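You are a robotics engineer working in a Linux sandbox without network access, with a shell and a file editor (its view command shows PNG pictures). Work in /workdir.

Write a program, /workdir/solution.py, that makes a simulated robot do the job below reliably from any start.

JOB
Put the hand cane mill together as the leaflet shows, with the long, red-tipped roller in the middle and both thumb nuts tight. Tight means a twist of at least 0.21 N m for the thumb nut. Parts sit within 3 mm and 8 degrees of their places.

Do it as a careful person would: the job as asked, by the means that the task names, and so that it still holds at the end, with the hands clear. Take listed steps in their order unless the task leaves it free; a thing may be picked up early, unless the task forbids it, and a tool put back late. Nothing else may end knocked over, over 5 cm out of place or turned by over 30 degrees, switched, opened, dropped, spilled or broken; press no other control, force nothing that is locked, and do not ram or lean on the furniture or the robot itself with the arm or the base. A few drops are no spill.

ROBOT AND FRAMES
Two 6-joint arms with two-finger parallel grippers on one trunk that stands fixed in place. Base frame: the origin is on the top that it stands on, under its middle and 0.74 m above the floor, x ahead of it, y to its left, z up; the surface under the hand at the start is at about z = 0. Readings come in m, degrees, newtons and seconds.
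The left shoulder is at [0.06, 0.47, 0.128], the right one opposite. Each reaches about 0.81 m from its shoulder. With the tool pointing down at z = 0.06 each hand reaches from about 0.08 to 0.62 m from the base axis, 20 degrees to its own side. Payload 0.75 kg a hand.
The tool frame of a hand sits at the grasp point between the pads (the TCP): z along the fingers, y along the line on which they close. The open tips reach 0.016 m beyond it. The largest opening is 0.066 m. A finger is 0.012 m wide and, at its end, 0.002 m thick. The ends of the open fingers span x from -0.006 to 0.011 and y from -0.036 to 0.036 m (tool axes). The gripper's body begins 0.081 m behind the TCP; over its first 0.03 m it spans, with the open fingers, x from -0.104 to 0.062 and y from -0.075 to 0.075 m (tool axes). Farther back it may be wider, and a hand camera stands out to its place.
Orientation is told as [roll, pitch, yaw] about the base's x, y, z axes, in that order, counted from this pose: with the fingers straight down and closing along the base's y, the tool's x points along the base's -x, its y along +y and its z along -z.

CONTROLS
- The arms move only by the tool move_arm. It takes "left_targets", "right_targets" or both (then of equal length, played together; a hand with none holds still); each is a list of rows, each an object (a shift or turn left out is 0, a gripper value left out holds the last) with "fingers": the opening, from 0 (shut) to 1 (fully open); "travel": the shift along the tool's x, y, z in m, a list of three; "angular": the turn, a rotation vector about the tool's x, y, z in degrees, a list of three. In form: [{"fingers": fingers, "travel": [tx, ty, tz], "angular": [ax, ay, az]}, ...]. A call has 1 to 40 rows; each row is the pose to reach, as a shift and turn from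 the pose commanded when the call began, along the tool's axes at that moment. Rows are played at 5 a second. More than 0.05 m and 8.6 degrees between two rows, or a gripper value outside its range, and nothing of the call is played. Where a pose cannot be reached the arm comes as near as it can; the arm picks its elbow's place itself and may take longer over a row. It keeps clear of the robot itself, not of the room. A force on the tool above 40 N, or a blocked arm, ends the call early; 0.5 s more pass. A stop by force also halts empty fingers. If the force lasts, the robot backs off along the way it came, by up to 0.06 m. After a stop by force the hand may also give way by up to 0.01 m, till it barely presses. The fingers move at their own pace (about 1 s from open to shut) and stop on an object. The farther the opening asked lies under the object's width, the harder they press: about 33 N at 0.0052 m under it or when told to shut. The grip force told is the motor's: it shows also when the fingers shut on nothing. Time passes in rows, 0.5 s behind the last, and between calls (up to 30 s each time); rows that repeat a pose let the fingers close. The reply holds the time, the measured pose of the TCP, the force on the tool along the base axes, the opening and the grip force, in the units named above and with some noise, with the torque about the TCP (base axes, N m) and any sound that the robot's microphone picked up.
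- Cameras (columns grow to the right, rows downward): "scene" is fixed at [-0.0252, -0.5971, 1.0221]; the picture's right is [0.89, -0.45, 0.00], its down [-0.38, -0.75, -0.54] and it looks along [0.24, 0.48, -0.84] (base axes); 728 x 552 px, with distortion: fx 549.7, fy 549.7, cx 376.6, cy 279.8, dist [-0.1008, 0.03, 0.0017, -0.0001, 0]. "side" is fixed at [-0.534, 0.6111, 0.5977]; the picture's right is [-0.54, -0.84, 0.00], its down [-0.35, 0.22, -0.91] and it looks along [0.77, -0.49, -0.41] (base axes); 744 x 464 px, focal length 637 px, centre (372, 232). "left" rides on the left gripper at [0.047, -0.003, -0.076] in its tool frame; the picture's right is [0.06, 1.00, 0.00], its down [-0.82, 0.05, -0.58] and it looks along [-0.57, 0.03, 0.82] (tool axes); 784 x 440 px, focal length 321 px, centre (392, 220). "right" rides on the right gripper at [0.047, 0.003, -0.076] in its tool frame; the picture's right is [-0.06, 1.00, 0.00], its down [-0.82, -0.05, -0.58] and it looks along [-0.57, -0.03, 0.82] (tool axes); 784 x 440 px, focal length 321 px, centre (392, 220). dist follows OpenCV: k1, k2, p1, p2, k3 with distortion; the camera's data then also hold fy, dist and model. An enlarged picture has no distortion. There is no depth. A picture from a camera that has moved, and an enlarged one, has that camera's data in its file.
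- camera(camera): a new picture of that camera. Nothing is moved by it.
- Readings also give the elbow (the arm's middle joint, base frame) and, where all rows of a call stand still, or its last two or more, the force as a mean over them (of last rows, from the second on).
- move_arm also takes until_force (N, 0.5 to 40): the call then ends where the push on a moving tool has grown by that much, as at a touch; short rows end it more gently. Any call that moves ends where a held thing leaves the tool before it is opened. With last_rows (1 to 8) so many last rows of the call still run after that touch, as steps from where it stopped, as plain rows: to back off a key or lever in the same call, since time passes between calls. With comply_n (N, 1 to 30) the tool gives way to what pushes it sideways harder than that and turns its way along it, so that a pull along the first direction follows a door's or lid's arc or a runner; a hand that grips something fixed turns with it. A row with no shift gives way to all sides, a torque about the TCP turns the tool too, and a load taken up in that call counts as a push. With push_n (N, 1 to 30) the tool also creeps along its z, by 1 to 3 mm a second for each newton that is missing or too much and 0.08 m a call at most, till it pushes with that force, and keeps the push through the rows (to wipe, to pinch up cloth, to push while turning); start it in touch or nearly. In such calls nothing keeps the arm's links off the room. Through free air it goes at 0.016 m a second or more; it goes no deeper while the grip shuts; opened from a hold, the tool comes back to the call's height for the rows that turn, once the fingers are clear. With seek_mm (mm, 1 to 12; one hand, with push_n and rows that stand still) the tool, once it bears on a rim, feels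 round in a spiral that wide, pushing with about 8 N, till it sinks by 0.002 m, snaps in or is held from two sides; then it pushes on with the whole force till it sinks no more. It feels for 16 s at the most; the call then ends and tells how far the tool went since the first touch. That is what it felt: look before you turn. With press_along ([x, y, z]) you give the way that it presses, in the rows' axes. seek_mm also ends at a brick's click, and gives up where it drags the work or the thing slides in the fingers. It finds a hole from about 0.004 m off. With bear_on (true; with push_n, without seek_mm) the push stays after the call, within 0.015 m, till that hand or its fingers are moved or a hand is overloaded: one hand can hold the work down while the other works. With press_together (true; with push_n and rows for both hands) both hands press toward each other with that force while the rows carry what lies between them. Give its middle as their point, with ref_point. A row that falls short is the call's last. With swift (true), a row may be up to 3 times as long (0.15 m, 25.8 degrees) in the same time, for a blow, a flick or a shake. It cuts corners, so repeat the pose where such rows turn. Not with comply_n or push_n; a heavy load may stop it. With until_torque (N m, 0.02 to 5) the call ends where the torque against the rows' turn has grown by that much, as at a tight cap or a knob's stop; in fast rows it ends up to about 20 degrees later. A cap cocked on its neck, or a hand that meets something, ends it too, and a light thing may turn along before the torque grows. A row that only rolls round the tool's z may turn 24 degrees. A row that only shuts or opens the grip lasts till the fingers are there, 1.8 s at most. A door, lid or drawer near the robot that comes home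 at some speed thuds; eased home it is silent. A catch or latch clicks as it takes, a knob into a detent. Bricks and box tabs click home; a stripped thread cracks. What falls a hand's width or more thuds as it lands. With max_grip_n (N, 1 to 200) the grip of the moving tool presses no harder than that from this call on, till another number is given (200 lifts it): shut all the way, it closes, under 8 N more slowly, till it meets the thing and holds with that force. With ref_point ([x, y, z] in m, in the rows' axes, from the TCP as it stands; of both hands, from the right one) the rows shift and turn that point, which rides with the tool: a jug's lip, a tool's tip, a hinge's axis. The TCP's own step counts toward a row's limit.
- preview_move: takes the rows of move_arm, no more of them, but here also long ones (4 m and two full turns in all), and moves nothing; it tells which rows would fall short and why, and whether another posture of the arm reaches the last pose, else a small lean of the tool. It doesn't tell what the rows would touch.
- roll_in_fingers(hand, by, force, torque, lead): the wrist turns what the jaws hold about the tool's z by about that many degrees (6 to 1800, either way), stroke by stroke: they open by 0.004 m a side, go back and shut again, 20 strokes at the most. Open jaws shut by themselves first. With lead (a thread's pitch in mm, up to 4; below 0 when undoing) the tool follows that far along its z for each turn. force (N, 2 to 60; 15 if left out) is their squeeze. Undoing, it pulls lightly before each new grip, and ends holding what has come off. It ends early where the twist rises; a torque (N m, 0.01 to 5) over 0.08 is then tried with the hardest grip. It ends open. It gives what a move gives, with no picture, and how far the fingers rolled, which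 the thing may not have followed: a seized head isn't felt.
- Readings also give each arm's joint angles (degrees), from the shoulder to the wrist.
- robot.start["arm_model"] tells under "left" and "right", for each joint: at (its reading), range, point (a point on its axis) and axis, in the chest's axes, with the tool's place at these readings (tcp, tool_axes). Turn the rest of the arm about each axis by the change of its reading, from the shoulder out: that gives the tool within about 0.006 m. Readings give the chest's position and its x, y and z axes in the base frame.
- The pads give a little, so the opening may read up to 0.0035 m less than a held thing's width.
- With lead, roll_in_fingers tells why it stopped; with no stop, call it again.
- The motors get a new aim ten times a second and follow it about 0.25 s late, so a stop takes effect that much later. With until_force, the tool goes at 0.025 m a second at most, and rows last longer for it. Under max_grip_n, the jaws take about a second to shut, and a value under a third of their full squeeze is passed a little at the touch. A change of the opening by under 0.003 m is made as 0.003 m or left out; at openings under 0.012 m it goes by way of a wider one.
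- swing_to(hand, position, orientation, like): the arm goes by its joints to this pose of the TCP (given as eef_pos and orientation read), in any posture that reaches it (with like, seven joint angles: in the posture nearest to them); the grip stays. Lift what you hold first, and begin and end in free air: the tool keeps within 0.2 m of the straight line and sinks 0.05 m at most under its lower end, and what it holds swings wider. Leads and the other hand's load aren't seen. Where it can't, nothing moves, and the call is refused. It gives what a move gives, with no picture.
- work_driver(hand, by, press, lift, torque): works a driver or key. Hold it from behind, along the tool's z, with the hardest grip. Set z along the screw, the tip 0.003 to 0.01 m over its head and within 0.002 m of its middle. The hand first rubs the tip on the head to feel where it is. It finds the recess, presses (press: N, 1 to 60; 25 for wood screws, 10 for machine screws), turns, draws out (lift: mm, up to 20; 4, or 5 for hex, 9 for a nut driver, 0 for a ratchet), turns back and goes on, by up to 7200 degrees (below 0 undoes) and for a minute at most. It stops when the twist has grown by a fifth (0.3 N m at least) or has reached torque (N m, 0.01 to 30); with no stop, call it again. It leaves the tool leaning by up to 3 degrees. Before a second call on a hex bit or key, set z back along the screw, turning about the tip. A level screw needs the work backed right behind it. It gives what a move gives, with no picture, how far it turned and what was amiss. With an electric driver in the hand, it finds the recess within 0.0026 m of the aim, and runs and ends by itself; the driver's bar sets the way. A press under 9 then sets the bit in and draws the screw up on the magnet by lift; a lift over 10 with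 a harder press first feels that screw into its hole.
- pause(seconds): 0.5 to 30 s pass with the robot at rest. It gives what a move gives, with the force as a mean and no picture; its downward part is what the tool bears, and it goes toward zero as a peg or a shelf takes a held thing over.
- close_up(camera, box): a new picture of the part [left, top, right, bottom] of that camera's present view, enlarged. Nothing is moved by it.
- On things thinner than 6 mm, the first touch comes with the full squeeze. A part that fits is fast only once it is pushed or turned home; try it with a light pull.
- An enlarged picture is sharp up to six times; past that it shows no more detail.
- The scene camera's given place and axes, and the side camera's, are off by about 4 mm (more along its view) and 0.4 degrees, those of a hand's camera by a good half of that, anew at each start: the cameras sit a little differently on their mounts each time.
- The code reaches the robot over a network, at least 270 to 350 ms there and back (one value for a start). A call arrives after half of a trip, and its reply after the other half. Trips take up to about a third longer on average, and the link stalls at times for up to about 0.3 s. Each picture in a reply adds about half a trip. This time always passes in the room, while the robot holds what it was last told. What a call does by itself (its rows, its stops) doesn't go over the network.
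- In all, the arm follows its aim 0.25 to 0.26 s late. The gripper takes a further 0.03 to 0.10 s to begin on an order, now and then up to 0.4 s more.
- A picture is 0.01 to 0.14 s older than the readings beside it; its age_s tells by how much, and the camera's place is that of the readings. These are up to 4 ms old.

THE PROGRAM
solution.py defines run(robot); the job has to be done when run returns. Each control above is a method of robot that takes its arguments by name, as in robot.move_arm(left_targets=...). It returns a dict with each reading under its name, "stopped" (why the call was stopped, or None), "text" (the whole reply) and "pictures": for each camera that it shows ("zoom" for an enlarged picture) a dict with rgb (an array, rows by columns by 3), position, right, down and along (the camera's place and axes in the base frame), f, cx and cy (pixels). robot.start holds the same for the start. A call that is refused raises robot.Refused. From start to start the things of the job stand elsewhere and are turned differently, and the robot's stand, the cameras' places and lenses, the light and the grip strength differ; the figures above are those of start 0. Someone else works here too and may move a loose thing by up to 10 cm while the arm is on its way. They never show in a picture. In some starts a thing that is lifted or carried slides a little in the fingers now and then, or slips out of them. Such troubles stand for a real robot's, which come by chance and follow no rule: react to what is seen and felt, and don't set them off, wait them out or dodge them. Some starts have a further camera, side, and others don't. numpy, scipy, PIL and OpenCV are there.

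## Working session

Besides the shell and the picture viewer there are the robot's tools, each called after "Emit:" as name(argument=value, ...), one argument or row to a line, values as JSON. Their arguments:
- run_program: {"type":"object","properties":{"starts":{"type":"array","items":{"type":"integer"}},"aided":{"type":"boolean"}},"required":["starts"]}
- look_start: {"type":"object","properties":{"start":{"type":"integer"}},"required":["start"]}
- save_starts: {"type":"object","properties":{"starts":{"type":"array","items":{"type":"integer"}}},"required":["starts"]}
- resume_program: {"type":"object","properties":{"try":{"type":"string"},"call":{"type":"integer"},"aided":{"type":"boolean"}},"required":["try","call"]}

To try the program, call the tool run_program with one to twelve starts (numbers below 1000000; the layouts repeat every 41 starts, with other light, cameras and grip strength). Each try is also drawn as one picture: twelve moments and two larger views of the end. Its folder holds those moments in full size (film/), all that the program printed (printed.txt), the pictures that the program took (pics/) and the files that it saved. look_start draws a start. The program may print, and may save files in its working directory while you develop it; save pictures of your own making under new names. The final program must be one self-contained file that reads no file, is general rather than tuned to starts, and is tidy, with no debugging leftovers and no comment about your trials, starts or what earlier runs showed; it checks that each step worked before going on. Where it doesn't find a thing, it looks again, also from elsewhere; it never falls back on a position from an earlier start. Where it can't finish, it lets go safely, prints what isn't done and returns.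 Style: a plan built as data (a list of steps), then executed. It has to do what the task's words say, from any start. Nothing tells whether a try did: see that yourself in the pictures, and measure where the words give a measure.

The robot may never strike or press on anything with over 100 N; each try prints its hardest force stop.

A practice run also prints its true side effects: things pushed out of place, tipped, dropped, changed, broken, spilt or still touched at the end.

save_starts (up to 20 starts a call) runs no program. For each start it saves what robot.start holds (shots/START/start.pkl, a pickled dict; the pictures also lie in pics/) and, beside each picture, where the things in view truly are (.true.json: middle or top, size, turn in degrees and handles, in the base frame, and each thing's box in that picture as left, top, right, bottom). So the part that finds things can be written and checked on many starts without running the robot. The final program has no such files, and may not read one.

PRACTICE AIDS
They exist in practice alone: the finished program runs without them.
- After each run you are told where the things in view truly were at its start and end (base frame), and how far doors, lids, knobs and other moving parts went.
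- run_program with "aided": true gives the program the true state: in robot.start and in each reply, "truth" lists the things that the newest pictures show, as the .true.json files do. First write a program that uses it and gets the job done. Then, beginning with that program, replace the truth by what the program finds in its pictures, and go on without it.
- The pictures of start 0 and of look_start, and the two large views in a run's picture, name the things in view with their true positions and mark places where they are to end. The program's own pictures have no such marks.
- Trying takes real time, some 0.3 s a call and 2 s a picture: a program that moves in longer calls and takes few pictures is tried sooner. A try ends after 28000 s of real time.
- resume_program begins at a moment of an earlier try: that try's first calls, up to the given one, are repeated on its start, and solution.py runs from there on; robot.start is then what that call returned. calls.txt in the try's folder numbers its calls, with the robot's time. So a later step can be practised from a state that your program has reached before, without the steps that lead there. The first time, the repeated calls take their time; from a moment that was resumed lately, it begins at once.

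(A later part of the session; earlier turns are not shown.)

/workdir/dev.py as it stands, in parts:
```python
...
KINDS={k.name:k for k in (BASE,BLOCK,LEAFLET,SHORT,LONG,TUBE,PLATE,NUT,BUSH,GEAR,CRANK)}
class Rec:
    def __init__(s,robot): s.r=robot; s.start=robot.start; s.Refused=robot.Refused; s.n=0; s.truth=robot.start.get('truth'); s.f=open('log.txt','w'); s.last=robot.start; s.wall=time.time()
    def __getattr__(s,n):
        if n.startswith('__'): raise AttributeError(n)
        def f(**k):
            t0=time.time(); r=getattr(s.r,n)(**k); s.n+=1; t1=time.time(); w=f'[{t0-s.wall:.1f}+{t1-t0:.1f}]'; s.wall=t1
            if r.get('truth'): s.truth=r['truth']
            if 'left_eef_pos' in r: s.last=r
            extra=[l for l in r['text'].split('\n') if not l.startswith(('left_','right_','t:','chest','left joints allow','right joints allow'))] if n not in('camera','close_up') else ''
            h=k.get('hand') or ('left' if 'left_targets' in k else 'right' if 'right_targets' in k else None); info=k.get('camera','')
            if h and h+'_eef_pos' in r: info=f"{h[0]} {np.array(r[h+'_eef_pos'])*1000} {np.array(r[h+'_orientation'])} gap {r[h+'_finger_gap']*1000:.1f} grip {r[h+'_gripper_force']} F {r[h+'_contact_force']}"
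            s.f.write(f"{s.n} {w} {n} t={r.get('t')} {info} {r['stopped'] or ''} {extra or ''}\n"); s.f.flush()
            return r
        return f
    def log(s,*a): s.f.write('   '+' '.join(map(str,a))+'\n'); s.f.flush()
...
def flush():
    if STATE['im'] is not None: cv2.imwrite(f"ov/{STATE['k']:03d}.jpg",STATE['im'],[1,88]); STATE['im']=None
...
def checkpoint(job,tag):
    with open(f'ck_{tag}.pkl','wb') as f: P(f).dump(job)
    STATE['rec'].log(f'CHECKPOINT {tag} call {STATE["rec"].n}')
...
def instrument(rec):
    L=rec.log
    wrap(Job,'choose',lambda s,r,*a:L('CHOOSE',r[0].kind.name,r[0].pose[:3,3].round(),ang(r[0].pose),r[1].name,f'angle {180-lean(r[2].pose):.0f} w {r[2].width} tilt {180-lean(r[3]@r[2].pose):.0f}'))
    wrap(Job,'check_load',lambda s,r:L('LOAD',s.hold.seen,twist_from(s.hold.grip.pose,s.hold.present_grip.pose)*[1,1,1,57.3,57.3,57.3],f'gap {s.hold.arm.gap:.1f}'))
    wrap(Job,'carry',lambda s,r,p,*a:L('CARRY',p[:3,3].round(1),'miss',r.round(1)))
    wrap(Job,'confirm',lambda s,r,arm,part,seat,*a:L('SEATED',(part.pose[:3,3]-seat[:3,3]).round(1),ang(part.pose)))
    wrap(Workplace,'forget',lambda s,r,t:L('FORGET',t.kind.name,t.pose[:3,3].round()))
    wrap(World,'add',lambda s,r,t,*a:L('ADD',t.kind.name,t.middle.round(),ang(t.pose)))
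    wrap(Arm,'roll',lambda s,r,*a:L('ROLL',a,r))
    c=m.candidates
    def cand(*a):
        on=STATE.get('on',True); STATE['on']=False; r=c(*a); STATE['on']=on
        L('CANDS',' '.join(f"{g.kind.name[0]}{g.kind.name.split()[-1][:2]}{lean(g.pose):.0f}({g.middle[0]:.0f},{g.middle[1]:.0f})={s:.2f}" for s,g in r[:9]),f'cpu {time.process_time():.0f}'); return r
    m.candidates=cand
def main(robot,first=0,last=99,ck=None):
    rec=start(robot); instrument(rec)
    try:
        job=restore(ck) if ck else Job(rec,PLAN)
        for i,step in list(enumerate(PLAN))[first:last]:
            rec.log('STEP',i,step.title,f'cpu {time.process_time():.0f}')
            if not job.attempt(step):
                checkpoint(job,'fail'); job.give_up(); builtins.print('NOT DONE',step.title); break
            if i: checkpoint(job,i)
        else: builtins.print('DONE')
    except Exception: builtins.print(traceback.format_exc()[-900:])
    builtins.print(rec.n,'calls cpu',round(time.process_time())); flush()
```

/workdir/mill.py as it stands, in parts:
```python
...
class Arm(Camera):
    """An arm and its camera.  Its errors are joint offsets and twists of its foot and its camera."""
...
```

```bash
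cd /workdir && python3 - <<'E'
s=open('dev.py').read()
s=s.replace("""            if r.get('truth'): s.truth=r['truth']
""","""            if r.get('truth'): s.truth=r['truth']
            if (r.get('t') or 0)>LIMIT[0]: raise Overtime()
""")
s=s.replace("class Rec:","LIMIT=[2700]\nclass Overtime(Exception): pass\nclass Rec:")
s=s.replace("""    c=m.candidates
""","""    pf=open('play.txt','w'); _play=Arm.play
    def play(s,path,change,learn=True):
        lag=s.lag.copy(); _play(s,path,change,learn)
        pf.write(' '.join(f'{v:.3f}' for v in [rec.n,s.side,learn,bool(s.load),len(path),*path[-1],*change,*lag,*(s.joints-path[-1])])+'\\n'); pf.flush()
    Arm.play=play
    c=m.candidates
""")
s=s.replace("""    except Exception: builtins.print(traceback.format_exc()[-900:])""","""    except Overtime: builtins.print('OVERTIME'); checkpoint(job,'fail')
    except Exception: builtins.print(traceback.format_exc()[-900:])""")
open('dev.py','w').write(s)
E
cat solution.py; free -m; df -h . | tail -1
```

```text
import sys; sys.path.insert(0,'/workdir')
import dev
def run(robot): dev.main(robot)
               total        used        free      shared  buff/cache   available
Mem:            3984         348        3391          13         477        3636
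Swap:              0           0           0
/dev/vda        252G  4.0G   78G   5% /
```

Emit:
run_program(
  starts=[1,13,0,4,5,7,9,12,15,21],
)

```text
start 1: the program ran to its end; ended at 2198 s after 881 calls; force stops 0; side effects: none; picture: runs/037_start1/film.png
truly, at the start (base frame, m): bronze bush middle [0.18, 0.163, 0.009], turned 107.0 degrees; short roller middle [0.537, 0.328, 0.024], turned -96.0 degrees; gear middle [0.43, -0.239, 0.011], turned 128.0 degrees; bronze bush middle [0.302, 0.335, 0.009], turned 151.0 degrees; long roller middle [0.217, 0.093, 0.075], turned -71.0 degrees; gear middle [0.096, -0.22, 0.011], turned -125.0 degrees; bronze bush middle [0.169, 0.006, 0.009], turned -147.0 degrees; short roller middle [0.558, 0.375, 0.064], turned 158.0 degrees; gear middle [0.348, -0.359, 0.011], turned -169.0 degrees; spacer tube middle [0.407, 0.188, 0.062], turned -92.0 degrees; spacer tube middle [0.405, 0.138, 0.062], turned -92.0 degrees; bridge plate middle [0.399, -0.041, 0.006], turned -89.0 degrees; crank middle [0.479, -0.386, 0.037], turned 172.0 degrees; thumb nut middle [0.347, -0.24, 0.009], turned 79.0 degrees; thumb nut middle [0.226, -0.261, 0.009], turned 158.0 degrees; draining block middle [0.411, 0.278, 0.02], turned -92.0 degrees
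truly, at the end (base frame, m): bronze bush middle [0.3, -0.1, 0.118], turned 179.0 degrees; short roller middle [0.3, -0.1, 0.084], turned 120.0 degrees; gear middle [0.3, 0.0, 0.138], turned 166.0 degrees; bronze bush middle [0.3, -0.001, 0.118], turned 118.0 degrees; long roller middle [0.3, -0.05, 0.095], turned -39.0 degrees; gear middle [0.3, -0.1, 0.138], turned 180.0 degrees; short roller middle [0.3, -0.001, 0.084], turned 106.0 degrees; gear middle [0.3, -0.05, 0.138], turned -107.0 degrees; spacer tube middle [0.3, -0.155, 0.07], turned -143.0 degrees; spacer tube middle [0.3, 0.055, 0.07], turned -107.0 degrees; bridge plate middle [0.3, -0.05, 0.115], turned -90.0 degrees; crank middle [0.298, -0.102, 0.185], turned -92.0 degrees; thumb nut middle [0.3, -0.155, 0.13], turned 27.0 degrees; thumb nut middle [0.3, 0.055, 0.13], turned 74.0 degrees
Trying to make room round the mill: right arm stopped: stopped in row 26 (right hand): the held thing left the tool; the commanded pose is now the measured one
Trying to fit the left gear: missed the gear
Trying to fit the left gear: the gear is not where it was
DONE
881 calls cpu 153

start 13: the program ran to its end; ended at 2420 s after 905 calls; force stops 0; side effects: none; picture: runs/037_start13/film.png
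truly, at the start (base frame, m): bronze bush middle [0.4, 0.238, 0.009], turned 68.0 degrees; short roller middle [0.256, 0.14, 0.064], turned 72.0 degrees; gear middle [0.373, -0.335, 0.011], turned -40.0 degrees; bronze bush middle [0.158, 0.363, 0.009], turned -162.0 degrees; long roller middle [0.12, 0.079, 0.075], turned -32.0 degrees; gear middle [0.087, -0.072, 0.011], turned -90.0 degrees; bronze bush middle [0.11, 0.276, 0.009], turned -158.0 degrees; short roller middle [0.451, 0.393, 0.024], turned -91.0 degrees; gear middle [0.262, -0.458, 0.011], turned -2.0 degrees; spacer tube middle [0.325, 0.175, 0.062], turned -90.0 degrees; spacer tube middle [0.325, 0.125, 0.062], turned -90.0 degrees; bridge plate middle [0.372, -0.064, 0.006], turned -89.0 degrees; crank middle [0.022, -0.28, 0.037], turned 147.0 degrees; thumb nut middle [0.293, 0.041, 0.009], turned -18.0 degrees; thumb nut middle [0.347, -0.235, 0.009], turned -3.0 degrees; draining block middle [0.325, 0.265, 0.02], turned -90.0 degrees
truly, at the end (base frame, m): bronze bush middle [0.2, -0.05, 0.118], turned 2.0 degrees; short roller middle [0.2, -0.001, 0.084], turned 165.0 degrees; gear middle [0.2, 0.0, 0.138], turned -14.0 degrees; bronze bush middle [0.2, -0.099, 0.118], turned 154.0 degrees; long roller middle [0.2, -0.05, 0.095], turned -43.0 degrees; gear middle [0.2, -0.099, 0.138], turned 30.0 degrees; bronze bush middle [0.2, -0.001, 0.118], turned -138.0 degrees; short roller middle [0.2, -0.1, 0.084], turned -30.0 degrees; gear middle [0.2, -0.049, 0.138], turned 78.0 degrees; spacer tube middle [0.2, -0.154, 0.07], turned -82.0 degrees; spacer tube middle [0.2, 0.055, 0.07], turned -101.0 degrees; bridge plate middle [0.2, -0.05, 0.115], turned -90.0 degrees; crank middle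 [0.022, -0.28, 0.037], turned 147.0 degrees; thumb nut middle [0.2, 0.055, 0.13], turned -66.0 degrees; thumb nut middle [0.2, -0.155, 0.13], turned -78.0 degrees; draining block middle [0.325, 0.265, 0.02], turned -90.0 degrees
Trying to fit the crank: right arm stopped: out of reach
Trying to fit the crank: right arm stopped: out of reach
Trying to fit the crank: right arm stopped: out of reach
Trying to fit the crank: right arm stopped: out of reach
Trying to fit the crank: right arm stopped: out of reach
Trying to fit the crank: right arm stopped: out of reach
Trying to fit the crank: right arm stopped: out of reach
NOT DONE fit the crank
905 calls cpu 182

start 0: the program ran to its end; ended at 2013 s after 772 calls; force stops 0; side effects: none; picture: runs/037_start0/film.png
truly, at the start (base frame, m): bronze bush middle [0.373, 0.018, 0.009], turned 149.0 degrees; short roller middle [0.332, 0.163, 0.064], turned 153.0 degrees; gear middle [0.127, -0.335, 0.011], turned -112.0 degrees; bronze bush middle [0.534, 0.148, 0.009], turned -43.0 degrees; long roller middle [0.217, 0.014, 0.075], turned 69.0 degrees; gear middle [0.533, -0.42, 0.011], turned -72.0 degrees; bronze bush middle [0.148, 0.285, 0.009], turned -95.0 degrees; short roller middle [0.313, 0.47, 0.064], turned 42.0 degrees; gear middle [0.128, -0.056, 0.011], turned -36.0 degrees; spacer tube middle [0.425, 0.175, 0.062], turned -90.0 degrees; spacer tube middle [0.425, 0.125, 0.062], turned -90.0 degrees; bridge plate middle [0.444, -0.167, 0.006], turned 91.0 degrees; crank middle [0.321, -0.42, 0.037], turned -91.0 degrees; thumb nut middle [0.122, -0.195, 0.009], turned 17.0 degrees; thumb nut middle [0.215, -0.457, 0.009], turned 165.0 degrees; draining block middle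 [0.425, 0.265, 0.02], turned -90.0 degrees
truly, at the end (base frame, m): bronze bush middle [0.3, -0.099, 0.118], turned -142.0 degrees; short roller middle [0.3, -0.099, 0.084], turned 121.0 degrees; gear middle [0.3, 0.0, 0.138], turned 104.0 degrees; bronze bush middle [0.3, -0.05, 0.118], turned -65.0 degrees; long roller middle [0.3, -0.05, 0.095], turned 85.0 degrees; gear middle [0.3, -0.05, 0.138], turned -43.0 degrees; bronze bush middle [0.3, -0.001, 0.118], turned -96.0 degrees; short roller middle [0.3, 0.0, 0.084], turned 44.0 degrees; gear middle [0.3, -0.099, 0.138], turned -119.0 degrees; spacer tube middle [0.3, -0.155, 0.07], turned 105.0 degrees; spacer tube middle [0.3, 0.055, 0.07], turned -111.0 degrees; bridge plate middle [0.3, -0.051, 0.115], turned 90.0 degrees; crank middle [0.299, -0.102, 0.184], turned -91.0 degrees; thumb nut middle [0.3, 0.055, 0.13], turned -65.0 degrees; thumb nut middle [0.3, -0.155, 0.13], turned 101.0 degrees
Trying to fit the crank: the crank does not sit as it should
DONE
772 calls cpu 134

start 4: the program ran to its end; ended at 1119 s after 445 calls; force stops 6, the hardest at 40 N; side effects: none; picture: runs/037_start4/film.png
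truly, at the start (base frame, m): bronze bush middle [0.226, 0.059, 0.009], turned -90.0 degrees; short roller middle [0.592, 0.135, 0.064], turned 140.0 degrees; gear middle [0.337, -0.575, 0.011], turned 94.0 degrees; bronze bush middle [0.431, 0.397, 0.009], turned -32.0 degrees; long roller middle [0.312, 0.094, 0.075], turned 65.0 degrees; gear middle [0.239, -0.363, 0.011], turned -106.0 degrees; bronze bush middle [0.36, 0.345, 0.009], turned -115.0 degrees; short roller middle [0.535, 0.308, 0.064], turned 126.0 degrees; gear middle [0.481, -0.493, 0.011], turned 63.0 degrees; spacer tube middle [0.415, 0.046, 0.062], turned -86.0 degrees; spacer tube middle [0.418, -0.004, 0.062], turned -86.0 degrees; bridge plate middle [0.44, -0.185, 0.006], turned -101.0 degrees; crank middle [0.36, -0.44, 0.037], turned -54.0 degrees; thumb nut middle [0.034, -0.293, 0.009], turned -57.0 degrees; thumb nut middle [0.268, -0.525, 0.009], turned 113.0 degrees; draining block middle [0.409, 0.136, 0.02], turned -86.0 degrees
truly, at the end (base frame, m): bronze bush middle [0.226, 0.059, 0.009], turned -90.0 degrees; short roller middle [0.3, -0.2, 0.084], turned 90.0 degrees; gear middle [0.337, -0.575, 0.011], turned 94.0 degrees; bronze bush middle [0.431, 0.397, 0.009], turned -32.0 degrees; long roller middle [0.3, -0.15, 0.095], turned 59.0 degrees; gear middle [0.239, -0.363, 0.011], turned -106.0 degrees; bronze bush middle [0.36, 0.345, 0.009], turned -115.0 degrees; short roller middle [0.3, -0.1, 0.084], turned 89.0 degrees; gear middle [0.481, -0.493, 0.011], turned 63.0 degrees; spacer tube middle [0.3, -0.255, 0.07], turned -98.0 degrees; spacer tube middle [0.3, -0.044, 0.07], turned -83.0 degrees; bridge plate middle [0.3, -0.15, 0.115], turned -90.0 degrees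; crank middle [0.36, -0.44, 0.037], turned -54.0 degrees; thumb nut middle [0.034, -0.293, 0.009], turned -57.0 degrees; thumb nut middle [0.3, -0.045, 0.13], turned 157.0 degrees
Trying to fit the middle roller: right arm stopped: stopped in row 4 (right hand): the force on the tool passed its limit at 40 N (the readings are from after the stop); the commanded pose is now the measured one
Trying to fit the middle roller: right arm stopped: stopped in row 7 (right hand): the force on the tool passed its limit at 40 N (the readings are from after the stop); the commanded pose is now the measured one
Trying to fit the right roller: left arm stopped: stopped in row 7 (left hand): the force on the tool passed its limit at 40 N (the readings are from after the stop); the commanded pose is now the measured one
Trying to fit the right roller: left arm stopped: stopped in row 3 (left hand): the force on the tool passed its limit at 40 N (the readings are from after the stop); the commanded pose is now the measured one
Trying to fit the right roller: left arm stopped: stopped in row 6 (left hand): the force on the tool passed its limit at 40 N (the readings are from after the stop); the commanded pose is now the measured one
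Trying to fit the right roller: left arm stopped: stopped in row 4 (left hand): the force on the tool passed its limit at 40 N (the readings are from after the stop); the commanded pose is now the measured one
Trying to fit the right thumb nut: right arm stopped: out of reach
Trying to fit the right thumb nut: right arm stopped: out of reach
Trying to fit the right thumb nut: it found no way there; nothing moved
Trying to fit the right thumb nut: it found no way there; nothing moved
Trying to fit the right thumb nut: it found no way there; nothing moved
Trying to fit the right thumb nut: it found no way there; nothing moved
Trying to fit the right thumb nut: it found no way there; nothing moved
NOT DONE fit the right thumb nut
440 calls cpu 118

start 5: the program ran to its end; ended at 2059 s after 794 calls; force stops 0; side effects: none; picture: runs/037_start5/film.png
truly, at the start (base frame, m): bronze bush middle [0.3, 0.272, 0.009], turned 48.0 degrees; short roller middle [0.257, 0.37, 0.064], turned -166.0 degrees; gear middle [0.135, -0.149, 0.011], turned 68.0 degrees; bronze bush middle [0.232, 0.447, 0.009], turned 50.0 degrees; long roller middle [0.44, 0.144, 0.075], turned 63.0 degrees; gear middle [0.112, 0.037, 0.011], turned 61.0 degrees; bronze bush middle [0.18, 0.23, 0.009], turned 42.0 degrees; short roller middle [0.349, 0.392, 0.064], turned -142.0 degrees; gear middle [0.304, -0.381, 0.011], turned -99.0 degrees; spacer tube middle [0.455, 0.279, 0.062], turned -90.0 degrees; spacer tube middle [0.455, 0.229, 0.062], turned -90.0 degrees; bridge plate middle [0.4, -0.08, 0.006], turned 70.0 degrees; crank middle [0.267, -0.251, 0.037], turned 3.0 degrees; thumb nut middle [0.535, -0.177, 0.009], turned 122.0 degrees; thumb nut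 middle [0.047, -0.279, 0.009], turned 150.0 degrees; draining block middle [0.455, 0.369, 0.02], turned -90.0 degrees
truly, at the end (base frame, m): bronze bush middle [0.3, 0.099, 0.118], turned 23.0 degrees; short roller middle [0.3, 0.001, 0.084], turned 150.0 degrees; gear middle [0.301, 0.099, 0.138], turned -1.0 degrees; bronze bush middle [0.3, 0.0, 0.118], turned -65.0 degrees; long roller middle [0.3, 0.05, 0.095], turned 36.0 degrees; gear middle [0.301, 0.0, 0.138], turned 150.0 degrees; bronze bush middle [0.3, 0.05, 0.118], turned 46.0 degrees; short roller middle [0.3, 0.099, 0.084], turned 179.0 degrees; gear middle [0.3, 0.05, 0.138], turned -79.0 degrees; spacer tube middle [0.299, -0.055, 0.07], turned -157.0 degrees; spacer tube middle [0.3, 0.155, 0.07], turned -129.0 degrees; bridge plate middle [0.3, 0.05, 0.115], turned -90.0 degrees; crank middle [0.301, -0.002, 0.185], turned -89.0 degrees; thumb nut middle [0.3, 0.155, 0.13], turned -154.0 degrees; thumb nut middle [0.3, -0.055, 0.13], turned -109.0 degrees; draining block middle [0.456, 0.369, 0.02], turned -90.0 degrees
Trying to fit the crank: the crank does not sit as it should
DONE
794 calls cpu 153

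start 7: the program ran to its end; ended at 2308 s after 893 calls; force stops 0; side effects: none; picture: runs/037_start7/film.png
truly, at the start (base frame, m): bronze bush middle [0.165, 0.291, 0.009], turned -110.0 degrees; short roller middle [0.304, 0.456, 0.064], turned -1.0 degrees; gear middle [0.195, -0.132, 0.011], turned 129.0 degrees; bronze bush middle [0.23, 0.232, 0.009], turned 91.0 degrees; long roller middle [0.286, 0.236, 0.024], turned -103.0 degrees; gear middle [0.156, -0.007, 0.011], turned -36.0 degrees; bronze bush middle [0.651, 0.418, 0.009], turned 164.0 degrees; short roller middle [0.238, 0.587, 0.064], turned 94.0 degrees; gear middle [0.107, -0.191, 0.011], turned 128.0 degrees; spacer tube middle [0.432, 0.289, 0.062], turned -92.0 degrees; spacer tube middle [0.43, 0.239, 0.062], turned -92.0 degrees; bridge plate middle [0.48, 0.059, 0.006], turned -84.0 degrees; crank middle [0.475, -0.324, 0.037], turned 9.0 degrees; thumb nut middle [0.39, -0.124, 0.009], turned -36.0 degrees; thumb nut middle [0.458, -0.208, 0.009], turned 44.0 degrees; draining block middle [0.436, 0.379, 0.02], turned -92.0 degrees
truly, at the end (base frame, m): bronze bush middle [0.3, 0.05, 0.118], turned -109.0 degrees; short roller middle [0.3, 0.001, 0.084], turned -60.0 degrees; gear middle [0.301, 0.099, 0.138], turned -180.0 degrees; bronze bush middle [0.301, 0.099, 0.118], turned -144.0 degrees; long roller middle [0.3, 0.05, 0.095], turned -84.0 degrees; gear middle [0.3, 0.05, 0.138], turned 42.0 degrees; short roller middle [0.3, 0.099, 0.084], turned 0.0 degrees; gear middle [0.3, 0.001, 0.138], turned 1.0 degrees; spacer tube middle [0.3, -0.055, 0.07], turned -155.0 degrees; spacer tube middle [0.3, 0.154, 0.07], turned -127.0 degrees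; bridge plate middle [0.301, 0.05, 0.115], turned -90.0 degrees; crank middle [0.301, -0.002, 0.185], turned -90.0 degrees; thumb nut middle [0.3, -0.055, 0.13], turned -19.0 degrees; thumb nut middle [0.3, 0.155, 0.13], turned 115.0 degrees; draining block middle [0.436, 0.378, 0.02], turned -92.0 degrees
Trying to fit the crank: the crank does not sit as it should
DONE
893 calls cpu 163

start 9: the program ran to its end; ended at 2494 s after 1012 calls; force stops 2, the hardest at 51 N; side effects: none; picture: runs/037_start9/film.png
truly, at the start (base frame, m): bronze bush middle [0.061, 0.282, 0.009], turned -62.0 degrees; short roller middle [0.324, 0.57, 0.024], turned 78.0 degrees; gear middle [0.211, -0.051, 0.011], turned 165.0 degrees; bronze bush middle [0.244, 0.524, 0.009], turned 104.0 degrees; long roller middle [0.162, 0.156, 0.075], turned 22.0 degrees; gear middle [0.112, -0.268, 0.011], turned -61.0 degrees; bronze bush middle [0.228, 0.457, 0.009], turned -80.0 degrees; short roller middle [0.476, 0.759, 0.024], turned -13.0 degrees; gear middle [0.234, -0.273, 0.011], turned 94.0 degrees; spacer tube middle [0.416, 0.417, 0.062], turned -102.0 degrees; spacer tube middle [0.405, 0.368, 0.062], turned -102.0 degrees; bridge plate middle [0.445, 0.182, 0.006], turned -96.0 degrees; crank middle [0.422, -0.172, 0.037], turned -54.0 degrees; thumb nut middle [0.421, -0.014, 0.009], turned 46.0 degrees; thumb nut middle [0.307, -0.105, 0.009], turned 127.0 degrees; draining block middle [0.435, 0.505, 0.02], turned -102.0 degrees
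truly, at the end (base frame, m): bronze bush middle [0.3, 0.1, 0.118], turned -158.0 degrees; short roller middle [0.3, 0.199, 0.084], turned 75.0 degrees; gear middle [0.301, 0.149, 0.138], turned 101.0 degrees; bronze bush middle [0.301, 0.149, 0.118], turned 25.0 degrees; long roller middle [0.301, 0.15, 0.095], turned -24.0 degrees; gear middle [0.3, 0.1, 0.138], turned -43.0 degrees; bronze bush middle [0.3, 0.199, 0.118], turned -118.0 degrees; short roller middle [0.3, 0.1, 0.084], turned -164.0 degrees; gear middle [0.301, 0.199, 0.138], turned 135.0 degrees; spacer tube middle [0.3, 0.255, 0.07], turned -158.0 degrees; spacer tube middle [0.3, 0.044, 0.07], turned -153.0 degrees; bridge plate middle [0.3, 0.149, 0.115], turned -90.0 degrees; crank middle [0.302, 0.097, 0.184], turned -89.0 degrees; thumb nut middle [0.3, 0.255, 0.13], turned 28.0 degrees; thumb nut middle [0.3, 0.045, 0.13], turned 117.0 degrees; draining block middle [0.435, 0.505, 0.02], turned -102.0 degrees
Trying to fit the left roller: left arm stopped: stopped in row 8 (left hand): the force on the tool passed its limit at 45 N (the readings are from after the stop); the commanded pose is now the measured one
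Trying to fit the left roller: left arm stopped: stopped in row 7 (left hand): the force on the tool passed its limit at 51 N (the readings are from after the stop); the commanded pose is now the measured one
Trying to fit the left thumb nut: missed the thumb nut
Trying to fit the left thumb nut: the thumb nut is not where it was
Trying to fit the crank: the crank does not sit as it should
Trying to fit the crank: the crank does not sit as it should
DONE
1012 calls cpu 161

start 12: the program ran to its end; ended at 1996 s after 816 calls; force stops 0; side effects: cm bush2 is still touched; picture: runs/037_start12/film.png
truly, at the start (base frame, m): bronze bush middle [0.15, 0.324, 0.009], turned -153.0 degrees; short roller middle [0.236, 0.165, 0.064], turned 136.0 degrees; gear middle [0.42, -0.284, 0.011], turned 33.0 degrees; bronze bush middle [0.472, 0.418, 0.009], turned -175.0 degrees; long roller middle [0.428, 0.085, 0.075], turned -17.0 degrees; gear middle [0.018, -0.244, 0.011], turned -128.0 degrees; bronze bush middle [0.349, 0.096, 0.009], turned 117.0 degrees; short roller middle [0.244, 0.386, 0.064], turned 3.0 degrees; gear middle [0.239, -0.233, 0.011], turned 102.0 degrees; spacer tube middle [0.375, 0.225, 0.062], turned -90.0 degrees; spacer tube middle [0.375, 0.175, 0.062], turned -90.0 degrees; bridge plate middle [0.405, -0.094, 0.006], turned -77.0 degrees; crank middle [0.357, -0.435, 0.037], turned 9.0 degrees; thumb nut middle [0.082, -0.025, 0.009], turned -55.0 degrees; thumb nut middle [0.172, -0.24, 0.009], turned -44.0 degrees; draining block middle [0.375, 0.315, 0.02], turned -90.0 degrees
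truly, at the end (base frame, m): bronze bush middle [0.15, 0.324, 0.009], turned -153.0 degrees; short roller middle [0.25, -0.05, 0.084], turned 150.0 degrees; gear middle [0.42, -0.284, 0.011], turned 33.0 degrees; bronze bush middle [0.25, 0.0, 0.118], turned 124.0 degrees; long roller middle [0.25, 0.0, 0.095], turned -75.0 degrees; gear middle [0.018, -0.244, 0.011], turned -128.0 degrees; bronze bush middle [0.183, 0.554, 0.279], turned -176.0 degrees; short roller middle [0.25, 0.049, 0.084], turned -45.0 degrees; gear middle [0.239, -0.233, 0.011], turned 102.0 degrees; spacer tube middle [0.25, 0.104, 0.07], turned -128.0 degrees; spacer tube middle [0.25, -0.105, 0.07], turned -68.0 degrees; bridge plate middle [0.25, 0.0, 0.115], turned -90.0 degrees; crank middle [0.357, -0.435, 0.037], turned 9.0 degrees; thumb nut middle [0.25, 0.105, 0.13], turned -125.0 degrees; thumb nut middle [0.25, -0.105, 0.13], turned -64.0 degrees; draining block middle [0.375, 0.315, 0.02], turned -90.0 degrees
Trying to fit the left roller: the short roller is not where it was
Trying to fit the left bush: the bronze bush will not go home
Trying to fit the left bush: nowhere to put the bronze bush
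Trying to fit the left bush: nowhere to put the bronze bush
Trying to fit the left bush: nowhere to put the bronze bush
Trying to fit the left bush: nowhere to put the bronze bush
Trying to fit the left bush: nowhere to put the bronze bush
Trying to fit the left bush: nowhere to put the bronze bush
NOT DONE fit the left bush
816 calls cpu 149

start 15: the program ran to its end; ended at 2056 s after 828 calls; force stops 0; side effects: none; picture: runs/037_start15/film.png
truly, at the start (base frame, m): bronze bush middle [0.22, 0.36, 0.009], turned -155.0 degrees; short roller middle [0.537, 0.289, 0.064], turned 84.0 degrees; gear middle [0.151, -0.089, 0.011], turned -102.0 degrees; bronze bush middle [0.399, 0.498, 0.009], turned 67.0 degrees; long roller middle [0.29, 0.338, 0.024], turned 89.0 degrees; gear middle [0.355, -0.41, 0.011], turned 170.0 degrees; bronze bush middle [0.135, 0.157, 0.009], turned -166.0 degrees; short roller middle [0.335, 0.569, 0.064], turned -92.0 degrees; gear middle [0.192, -0.174, 0.011], turned -68.0 degrees; spacer tube middle [0.427, 0.203, 0.062], turned -89.0 degrees; spacer tube middle [0.428, 0.153, 0.062], turned -89.0 degrees; bridge plate middle [0.447, -0.034, 0.006], turned -74.0 degrees; crank middle [0.207, -0.38, 0.037], turned 135.0 degrees; thumb nut middle [0.39, -0.195, 0.009], turned -174.0 degrees; thumb nut middle [0.108, -0.262, 0.009], turned -72.0 degrees; draining block middle [0.427, 0.293, 0.02], turned -89.0 degrees
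truly, at the end (base frame, m): bronze bush middle [0.3, 0.049, 0.118], turned -177.0 degrees; short roller middle [0.3, -0.05, 0.084], turned 30.0 degrees; gear middle [0.3, -0.049, 0.138], turned 150.0 degrees; bronze bush middle [0.3, 0.0, 0.118], turned 5.0 degrees; long roller middle [0.3, 0.0, 0.095], turned 89.0 degrees; gear middle [0.3, 0.049, 0.138], turned -134.0 degrees; bronze bush middle [0.3, -0.05, 0.118], turned -114.0 degrees; short roller middle [0.3, 0.049, 0.084], turned 165.0 degrees; gear middle [0.3, 0.0, 0.138], turned -39.0 degrees; spacer tube middle [0.3, -0.105, 0.07], turned 161.0 degrees; spacer tube middle [0.3, 0.105, 0.07], turned -110.0 degrees; bridge plate middle [0.301, 0.0, 0.115], turned -90.0 degrees; crank middle [0.299, -0.053, 0.183], turned -91.0 degrees; thumb nut middle [0.3, 0.105, 0.13], turned -169.0 degrees; thumb nut middle [0.3, -0.105, 0.13], turned -122.0 degrees; draining block middle [0.426, 0.293, 0.02], turned -89.0 degrees
Trying to fit the right roller: left arm stopped: stopped in row 10 (left hand): the held thing left the tool; the commanded pose is now the measured one
Trying to fit the crank: the crank does not sit as it should
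Trying to fit the crank: the crank does not sit as it should
DONE
828 calls cpu 151

start 21: the program ran to its end; ended at 2343 s after 907 calls; force stops 1, the hardest at 40 N; side effects: none; picture: runs/037_start21/film.png
truly, at the start (base frame, m): bronze bush middle [0.186, 0.02, 0.009], turned 162.0 degrees; short roller middle [0.543, 0.119, 0.064], turned 13.0 degrees; gear middle [0.295, -0.459, 0.011], turned -119.0 degrees; bronze bush middle [0.205, 0.081, 0.009], turned 142.0 degrees; long roller middle [0.285, 0.089, 0.024], turned -86.0 degrees; gear middle [0.189, -0.618, 0.011], turned 0.0 degrees; bronze bush middle [0.191, 0.331, 0.009], turned -73.0 degrees; short roller middle [0.267, 0.232, 0.064], turned 149.0 degrees; gear middle [0.43, -0.411, 0.011], turned -15.0 degrees; spacer tube middle [0.432, 0.048, 0.062], turned -83.0 degrees; spacer tube middle [0.438, -0.002, 0.062], turned -83.0 degrees; bridge plate middle [0.433, -0.179, 0.006], turned -96.0 degrees; crank middle [0.402, -0.591, 0.037], turned 130.0 degrees; thumb nut middle [0.135, -0.337, 0.009], turned -51.0 degrees; draining block middle [0.421, 0.137, 0.02], turned -83.0 degrees; leaflet middle [0.633, -0.177, 0.133], turned -89.0 degrees
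truly, at the end (base frame, m): bronze bush middle [0.301, -0.15, 0.118], turned 55.0 degrees; short roller middle [0.3, -0.2, 0.084], turned -44.0 degrees; gear middle [0.3, -0.15, 0.138], turned -75.0 degrees; bronze bush middle [0.3, -0.1, 0.118], turned 133.0 degrees; long roller middle [0.3, -0.15, 0.095], turned -83.0 degrees; gear middle [0.3, -0.199, 0.138], turned 76.0 degrees; bronze bush middle [0.3, -0.2, 0.118], turned -105.0 degrees; short roller middle [0.3, -0.101, 0.084], turned 120.0 degrees; gear middle [0.3, -0.1, 0.138], turned 61.0 degrees; spacer tube middle [0.3, -0.255, 0.07], turned -113.0 degrees; spacer tube middle [0.301, -0.045, 0.07], turned -36.0 degrees; bridge plate middle [0.3, -0.15, 0.115], turned -90.0 degrees; crank middle [0.302, -0.202, 0.185], turned -89.0 degrees; thumb nut middle [0.3, -0.045, 0.13], turned -124.0 degrees; thumb nut middle [0.3, -0.255, 0.13], turned -112.0 degrees
Trying to fit the middle roller: left arm stopped: stopped in row 6 (left hand): the force on the tool passed its limit at 40 N (the readings are from after the stop); the commanded pose is now the measured one
Trying to fit the left bush: the bronze bush is not where it was
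Trying to fit the right bush: right arm stopped: stopped in row 7 (right hand): the held thing left the tool; the commanded pose is now the measured one
Trying to fit the right bush: right arm stopped: stopped in row 15 (right hand): the held thing left the tool; the commanded pose is now the measured one
DONE
907 calls cpu 167
```

```bash
cd /workdir; cat lg.py; python3 lg.py 37_13 19 19 '^(\d|   (CHOOSE|>))' 420 | head -40
```

```text
import sys,glob,re
run='/workdir/runs/%03d_start%s'%(int(sys.argv[1].split('_')[0]),sys.argv[1].split('_')[1]); L=open(run+'/log.txt').read().split('\n')
a=sys.argv[2]; b=sys.argv[3] if len(sys.argv)>3 else a; pat=sys.argv[4] if len(sys.argv)>4 else '^   [A-Z>]'
on=False; n=''
for l in L:
    m=re.match(r'   STEP (\d+)',l)
    if m: on=int(a)<=int(m[1])<=int(b)
    m=re.match(r'(\d+) \[',l)
    if m: n=m[1]; l=re.sub(r' \[[\d.+]+\]','',l,count=1)
    if on and re.search(pat,l): print(n if l[:1]==' ' else '',re.sub(r' +',' ',l)[:int(sys.argv[5]) if len(sys.argv)>5 else 170])
 804 move_arm t=2122.7 r [224.8 -57.6 200.1] [12.4 0.5 26.6] gap 44.1 grip 0.1 F [-2.2, -3.9, -3.4] 
 805 move_arm t=2124.6 r [224.9 -57.1 200.4] [12.6 0.4 26.5] gap 65.9 grip 0.0 F [-2.2, -1.4, -2.0] 
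 806 camera t=None right 
806  CHOOSE crank [ 68. -307. -0.] 0/147 right angle 29 w 30 tilt 29
 807 move_arm t=2132.9 r [ 177. -155.4 201.3] [12.6 0.4 26.4] gap 65.9 grip 0.0 F [3.9, 6.7, 3.9] 
 808 move_arm t=2136.9 r [ 99.1 -314.6 69.7] [-3.2 28.6 0.7] gap 65.9 grip 0.0 F [-2.0, -4.5, -2.2] 
 809 move_arm t=2138.4 r [ 99.3 -314.4 69.8] [-3.2 28.5 0.7] gap 48.1 grip 0.0 F [-2.3, -2.9, -1.2] 
 810 camera t=None right 
 811 move_arm t=2141.5 r [ 84.5 -314.4 41.1] [-3.5 28.8 1.7] gap 48.1 grip 0.1 F [2.1, 0.7, -1.8] 
 812 move_arm t=2143.8 r [ 76.6 -314.8 26.4] [-3.2 28.9 1.9] gap 48.1 grip 0.1 F [-2.2, -3.4, -1.9] 
 813 move_arm t=2144.9 r [ 77.2 -313.7 25.6] [-2.9 28.6 2. ] gap 48.1 grip 0.1 F [1.7, -0.3, 4.2] ["right hand out of reach, approached as far as the arm can: row 1 (row 1: the arm would meet the robot's body; short by 0.004 m and 1.0 degrees)"]
813  > Trying to fit the crank: right arm stopped: out of reach
 814 pause t=2146.9 
 815 swing_to t=2148.1 r [ 76.7 -314.1 25.4] [-3. 28.7 2. ] gap 48.1 grip 0.1 F [-0.8, -0.9, 4.3] 
 816 move_arm t=2150.6 r [ 77.8 -313.6 59.7] [-3. 28.3 1.8] gap 48.1 grip 0.1 F [-1.3, 0.0, -1.2] 
 817 move_arm t=2156.9 r [ 153.5 -188.5 221. ] [ 0. 27.4 -85.9] gap 48.1 grip 0.0 F [2.2, 2.6, 3.3] 
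 818 move_arm t=2159.9 r [202.8 -91.2 184.5] [ -0.5 27.4 -86.2] gap 48.1 grip 0.1 F [-2.8, -3.9, -4.5] 
 819 move_arm t=2161.9 r [203.1 -91.3 184.7] [ -0.4 27.5 -86. ] gap 65.9 grip 0.1 F [0.2, -0.3, -0.6] 
 820 camera t=None right 
820  CHOOSE crank [ 69. -307. -0.] 0/148 right angle 29 w 30 tilt 29
 821 move_arm t=2173.1 r [ 102.4 -311.2 193.4] [-3.6 27.9 0.5] gap 65.9 grip 0.1 F [1.4, 2.3, -0.8] 
 822 move_arm t=2176.5 r [ 100.9 -313.2 69.2] [-3.5 28.8 1.4] gap 65.9 grip 0.0 F [2.4, 1.6, -0.5] 
 823 move_arm t=2178.0 r [ 100.7 -313.1 69.2] [-3.5 28.8 1.5] gap 48.1 grip 0.0 F [1.8, -0.2, 0.6] 
 824 camera t=None right 
 825 move_arm t=2181.2 r [ 84. -314.5 40.4] [-3.1 28.5 2. ] gap 48.1 grip 0.1 F [-4.5, -4.8, 0.1] 
 826 move_arm t=2183.6 r [ 75.9 -315.2 26.3] [-3.2 28.9 1.7] gap 48.1 grip 0.2 F [1.5, 1.1, -2.9] 
 827 move_arm t=2184.7 r [ 75.7 -314.8 26. ] [-3.2 28.7 1.8] gap 48.1 grip 0.2 F [2.9, 1.1, 4.2] ["right hand out of reach, approached as far as the arm can: row 1 (row 1: the arm would meet the robot's body; short by 0.004 m and 1.0 degrees)"]
827  > Trying to fit the crank: right arm stopped: out of reach
 828 pause t=2186.6 
 829 swing_to t=2187.8 r [ 75.4 -315.2 25.7] [-3.2 28.6 1.8] gap 48.1 grip 0.0 F [-0.5, 0.7, 4.0] 
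 830 move_arm t=2190.3 r [ 75.9 -315. 59.8] [-3.2 28.4 1.8] gap 48.1 grip 0.0 F [-1.0, 2.6, -5.6] 
 831 move_arm t=2196.6 r [ 152.5 -189.3 220.7] [ 0.1 27.5 -89. ] gap 48.1 grip 0.1 F [0.4, 2.1, 0.5] 
 832 move_arm t=2199.7 r [200.3 -90.6 185.2] [ -0.4 27.6 -89. ] gap 48.1 grip 0.1 F [-0.3, 1.0, -1.0] 
 833 move_arm t=2201.2 r [201.2 -90.9 185.3] [ -0.1 27.5 -88.8] gap 65.9 grip 0.0 F [0.4, -0.6, -1.1] 
 834 camera t=None right 
834  CHOOSE crank [ 68. -307. -0.] 0/148 right angle 29 w 30 tilt 29
 835 move_arm t=2214.4 r [ 157.5 -201.8 207.2] [17.9 1.9 45.4] gap 65.9 grip 0.1 F [-0.2, 1.9, -2.1] 
 836 move_arm t=2222.5 r [ 102.4 -310.4 248. ] [ 3.7 -28. 180. ] gap 65.9 grip 0.0 F [0.1, 0.7, 0.2] 
 837 move_arm t=2226.3 r [ 100.1 -313.3 69.3] [ 3.5 -28.8 -178.7] gap 65.9 grip 0.2 F [0.9, 1.9, -4.2] 
 838 move_arm t=2227.8 r [ 100.2 -313.2 69.4] [ 3.5 -28.8 -178.7] gap 48.1 grip 0.0 F [-0.1, 2.0, -3.7] Exception ignored on flushing sys.stdout:
BrokenPipeError: [Errno 32] Broken pipe
```

```bash
cd /workdir && python3 lg.py 37_4 11 11 '^(\d|   (CHOOSE|>))' 420 | head -30; cat runs/037_start4/printed.txt | tail -3
```

```text
412  CHOOSE thumb nut [ 34. -293. 0.] 0/-12 right angle 21 w 30 tilt 21
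 413 swing_to t=1042.5 r [297.2 -41.8 204.1] [ -0.2 -2.5 113.7] gap 44.0 grip 0.1 F [-4.3, -6.6, 0.0] ['stops so far: 6, the hardest at 40 N']
 414 move_arm t=1045.9 r [ 241.8 -137.2 275. ] [-17.6 -15. 115.5] gap 44.0 grip 0.0 F [1.6, 1.5, 0.1] ['stops so far: 6, the hardest at 40 N']
 415 move_arm t=1054.1 r [ 52.6 -293.6 75.9] [ 2.6 22.1 -9.5] gap 44.0 grip 0.2 F [1.2, 4.8, 0.1] ['stops so far: 6, the hardest at 40 N']
 416 move_arm t=1055.3 r [ 52.9 -293.7 75.9] [ 2.4 22. -9.9] gap 48.0 grip 0.1 F [-1.4, -0.5, -3.6] ['stops so far: 6, the hardest at 40 N']
 417 camera t=None right 
 418 move_arm t=1058.0 r [ 42.6 -292.2 44.7] [ 2.4 21.9 -9.9] gap 48.0 grip 0.1 F [-4.1, -3.9, -2.0] ['stops so far: 6, the hardest at 40 N']
 419 move_arm t=1060.2 r [ 37.3 -289.8 31.9] [ 2.7 21.6 -10.3] gap 48.0 grip 0.1 F [0.5, -5.0, 2.2] ['stops so far: 6, the hardest at 40 N']
 420 move_arm t=1061.2 r [ 37.7 -289. 31.7] [ 2.9 21.5 -10.3] gap 48.0 grip 0.0 F [0.9, -3.2, 5.4] ["right hand out of reach, approached as far as the arm can: row 1 (row 1: the arm would meet the robot's body; short by 0.006 m and 1.0 degrees)", 'stops so far: 6, the hardest at 40 N']
420  > Trying to fit the right thumb nut: right arm stopped: out of reach
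 421 pause t=1063.0 ['stops so far: 6, the hardest at 40 N']
421  CHOOSE thumb nut [ 35. -294. 0.] 0/-12 right angle 21 w 30 tilt 21
 422 swing_to t=1064.0 r [ 37.6 -289.2 31.5] [ 2.9 21.5 -10.2] gap 48.0 grip 0.2 F [0.0, 2.0, 4.4] ['stops so far: 6, the hardest at 40 N']
 423 move_arm t=1070.1 r [ 45.7 -259.5 141.8] [24.9 -3.7 79.8] gap 48.0 grip 0.2 F [-0.8, 1.7, -0.4] ['stops so far: 6, the hardest at 40 N']
 424 move_arm t=1076.1 r [ 52.6 -292.4 257.6] [ -3.2 -22.4 171.5] gap 48.0 grip 0.0 F [0.3, 4.9, 2.4] ['stops so far: 6, the hardest at 40 N']
 425 move_arm t=1079.9 r [ 52.8 -294.7 75.5] [ -2.6 -22.3 170.4] gap 48.0 grip 0.1 F [-1.7, -6.8, -3.3] ['stops so far: 6, the hardest at 40 N']
 426 move_arm t=1081.1 r [ 53. -294.3 75.8] [ -2.6 -22.3 170.3] gap 48.0 grip 0.0 F [-1.3, -4.5, -2.8] ['stops so far: 6, the hardest at 40 N']
 427 camera t=None right 
 428 move_arm t=1084.0 r [ 41.6 -291.9 44.8] [ -2.3 -21.8 169.7] gap 48.0 grip 0.1 F [0.5, -1.7, -2.3] ['stops so far: 6, the hardest at 40 N']
 429 move_arm t=1086.2 r [ 37.3 -288.4 31.9] [ -3. -21.8 170. ] gap 48.0 grip 0.1 F [-0.6, -3.5, 5.3] ['stops so far: 6, the hardest at 40 N']
 430 move_arm t=1087.2 r [ 37.3 -288.4 31.9] [ -3. -21.8 170. ] gap 48.0 grip 0.2 F [-0.4, -3.5, 1.2] ["right hand out of reach, approached as far as the arm can: row 1 (row 1: the arm would meet the robot's body; short by 0.007 m and 1.0 degrees)", 'stops so far: 6, the hardest at 40 N']
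430  > Trying to fit the right thumb nut: right arm stopped: out of reach
 431 pause t=1088.9 ['stops so far: 6, the hardest at 40 N']
431  CHOOSE thumb nut [ 34. -294. -0.] 0/-13 right angle 21 w 30 tilt 21
431  > Trying to fit the right thumb nut: it found no way there; nothing moved
 432 pause t=1091.1 ['stops so far: 6, the hardest at 40 N']
432  CHOOSE thumb nut [ 34. -294. -0.] 0/-13 right angle 21 w 30 tilt 21
432  > Trying to fit the right thumb nut: it found no way there; nothing moved
 433 pause t=1093.2 ['stops so far: 6, the hardest at 40 N']
433  CHOOSE thumb nut [ 34. -294. -0.] 0/-13 right angle 21 w 30 tilt 21
Trying to fit the right thumb nut: it found no way there; nothing moved
NOT DONE fit the right thumb nut
440 calls cpu 118
```

```bash
cd /workdir && ls runs/036*; cat runs/036*/printed.txt | head -40; ls runs/036*/ -la; cat runs/036*/solution.py 2>/dev/null | head -60
```

```text
runs/036_start3:
calls.txt
film
film.png
guard.pkl
pics
printed.txt
solution.py

runs/036_start6:
calls.txt
film
film.png
guard.pkl
pics
printed.txt
solution.py
700
700
runs/036_start3/:
total 1292
drwxr-xr-x  4 agent agent    4096 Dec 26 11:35 .
drwxr-xr-x 68 agent agent    4096 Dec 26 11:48 ..
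-rw-r--r--  1 agent agent   17141 Jan  1  1970 calls.txt
drwxr-xr-x  2 agent agent    4096 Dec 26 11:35 film
-rw-r--r--  1 agent agent 1116943 Jan  1  1970 film.png
-rw-r--r--  1 agent agent  158651 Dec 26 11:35 guard.pkl
drwxr-xr-x  2 agent agent    4096 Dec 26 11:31 pics
-rw-r--r--  1 agent agent       4 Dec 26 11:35 printed.txt
-rw-r--r--  1 agent agent    1561 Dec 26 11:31 solution.py

runs/036_start6/:
total 1216
drwxr-xr-x  4 agent agent    4096 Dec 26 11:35 .
drwxr-xr-x 68 agent agent    4096 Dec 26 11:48 ..
-rw-r--r--  1 agent agent   17149 Jan  1  1970 calls.txt
drwxr-xr-x  2 agent agent    4096 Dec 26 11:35 film
-rw-r--r--  1 agent agent 1033346 Jan  1  1970 film.png
-rw-r--r--  1 agent agent  161910 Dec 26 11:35 guard.pkl
drwxr-xr-x  2 agent agent    4096 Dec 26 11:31 pics
-rw-r--r--  1 agent agent       4 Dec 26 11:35 printed.txt
-rw-r--r--  1 agent agent    1561 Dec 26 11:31 solution.py
import sys; sys.path.insert(0,'/workdir')
import dev
from dev import *
def run(robot):
    arm=Arm(robot,'left'); other=Arm(robot,'right'); other.swing(PARKED); arm.swing(np.array([10,-30,110,0,100,0.]))
    rng=np.random.default_rng(int(robot.start['left_eef_pos'][0]*1e5)); relief=Relief([(STAND,IDENTITY)]); out=[]; t0=time.time()
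    while len(out)<700 and time.time()-t0<400:
        if len(out)%3: r,a=rng.uniform(115,200),np.radians(rng.uniform(-75,60)); p=(60+r*np.cos(a),470+r*np.sin(a))
        else: r,a=rng.uniform(70,170),np.radians(rng.uniform(-20,100)); p=(r*np.cos(a),r*np.sin(a))
        gap=int(rng.choice([32,48,66])); d=rng.uniform(0,360)
        tool=shift(*p,rng.choice([24,30,60,110]))@spin(Z,d)@spin(Y,rng.choice([0,7,14,21,29,37,45])*rng.choice([-1,1]))@DOWNWARD
        ways=np.array([shift(z=120)@tool@shift(z=-55),tool@shift(z=-55),tool])
        if not arm.reaches(ways[1:]).all() or relief.touches(apply(tool,hand_skin(gap,7)),TIGHT): continue
        q0=arm.solve(inverse(arm.shoulder)@arm.aim); q1=arm.joints_for(ways[1]); qs=[q0+(q1-q0)*k for k in (.25,.5,.75,1)]
        rows=[]
        for aim in [*(arm.shoulder@arm.links(np.array(qs))[-1]),tool]:
            tw=twist_from(IDENTITY,inverse(arm.aim)@aim); rows.append(dict(travel=(tw[:3]/1000).tolist(),angular=np.degrees(tw[3:]).tolist(),fingers=gap/66))
        try: text=robot.preview_move(left_targets=rows)['text']
        except robot.Refused as e: text='REFUSED '+str(e)
        out.append((tool,gap,text))
    pickle.dump(out,open('guard.pkl','wb')); print(len(out))
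import sys; sys.path.insert(0,'/workdir')
import dev
from dev import *
def run(robot):
    arm=Arm(robot,'left'); other=Arm(robot,'right'); other.swing(PARKED); arm.swing(np.array([10,-30,110,0,100,0.]))
    rng=np.random.default_rng(int(robot.start['left_eef_pos'][0]*1e5)); relief=Relief([(STAND,IDENTITY)]); out=[]; t0=time.time()
    while len(out)<700 and time.time()-t0<400:
        if len(out)%3: r,a=rng.uniform(115,200),np.radians(rng.uniform(-75,60)); p=(60+r*np.cos(a),470+r*np.sin(a))
        else: r,a=rng.uniform(70,170),np.radians(rng.uniform(-20,100)); p=(r*np.cos(a),r*np.sin(a))
        gap=int(rng.choice([32,48,66])); d=rng.uniform(0,360)
        tool=shift(*p,rng.choice([24,30,60,110]))@spin(Z,d)@spin(Y,rng.choice([0,7,14,21,29,37,45])*rng.choice([-1,1]))@DOWNWARD
        ways=np.array([shift(z=120)@tool@shift(z=-55),tool@shift(z=-55),tool])
        if not arm.reaches(ways[1:]).all() or relief.touches(apply(tool,hand_skin(gap,7)),TIGHT): continue
        q0=arm.solve(inverse(arm.shoulder)@arm.aim); q1=arm.joints_for(ways[1]); qs=[q0+(q1-q0)*k for k in (.25,.5,.75,1)]
        rows=[]
        for aim in [*(arm.shoulder@arm.links(np.array(qs))[-1]),tool]:
            tw=twist_from(IDENTITY,inverse(arm.aim)@aim); rows.append(dict(travel=(tw[:3]/1000).tolist(),angular=np.degrees(tw[3:]).tolist(),fingers=gap/66))
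        try: text=robot.preview_move(left_targets=rows)['text']
        except robot.Refused as e: text='REFUSED '+str(e)
        out.append((tool,gap,text))
    pickle.dump(out,open('guard.pkl','wb')); print(len(out))
```

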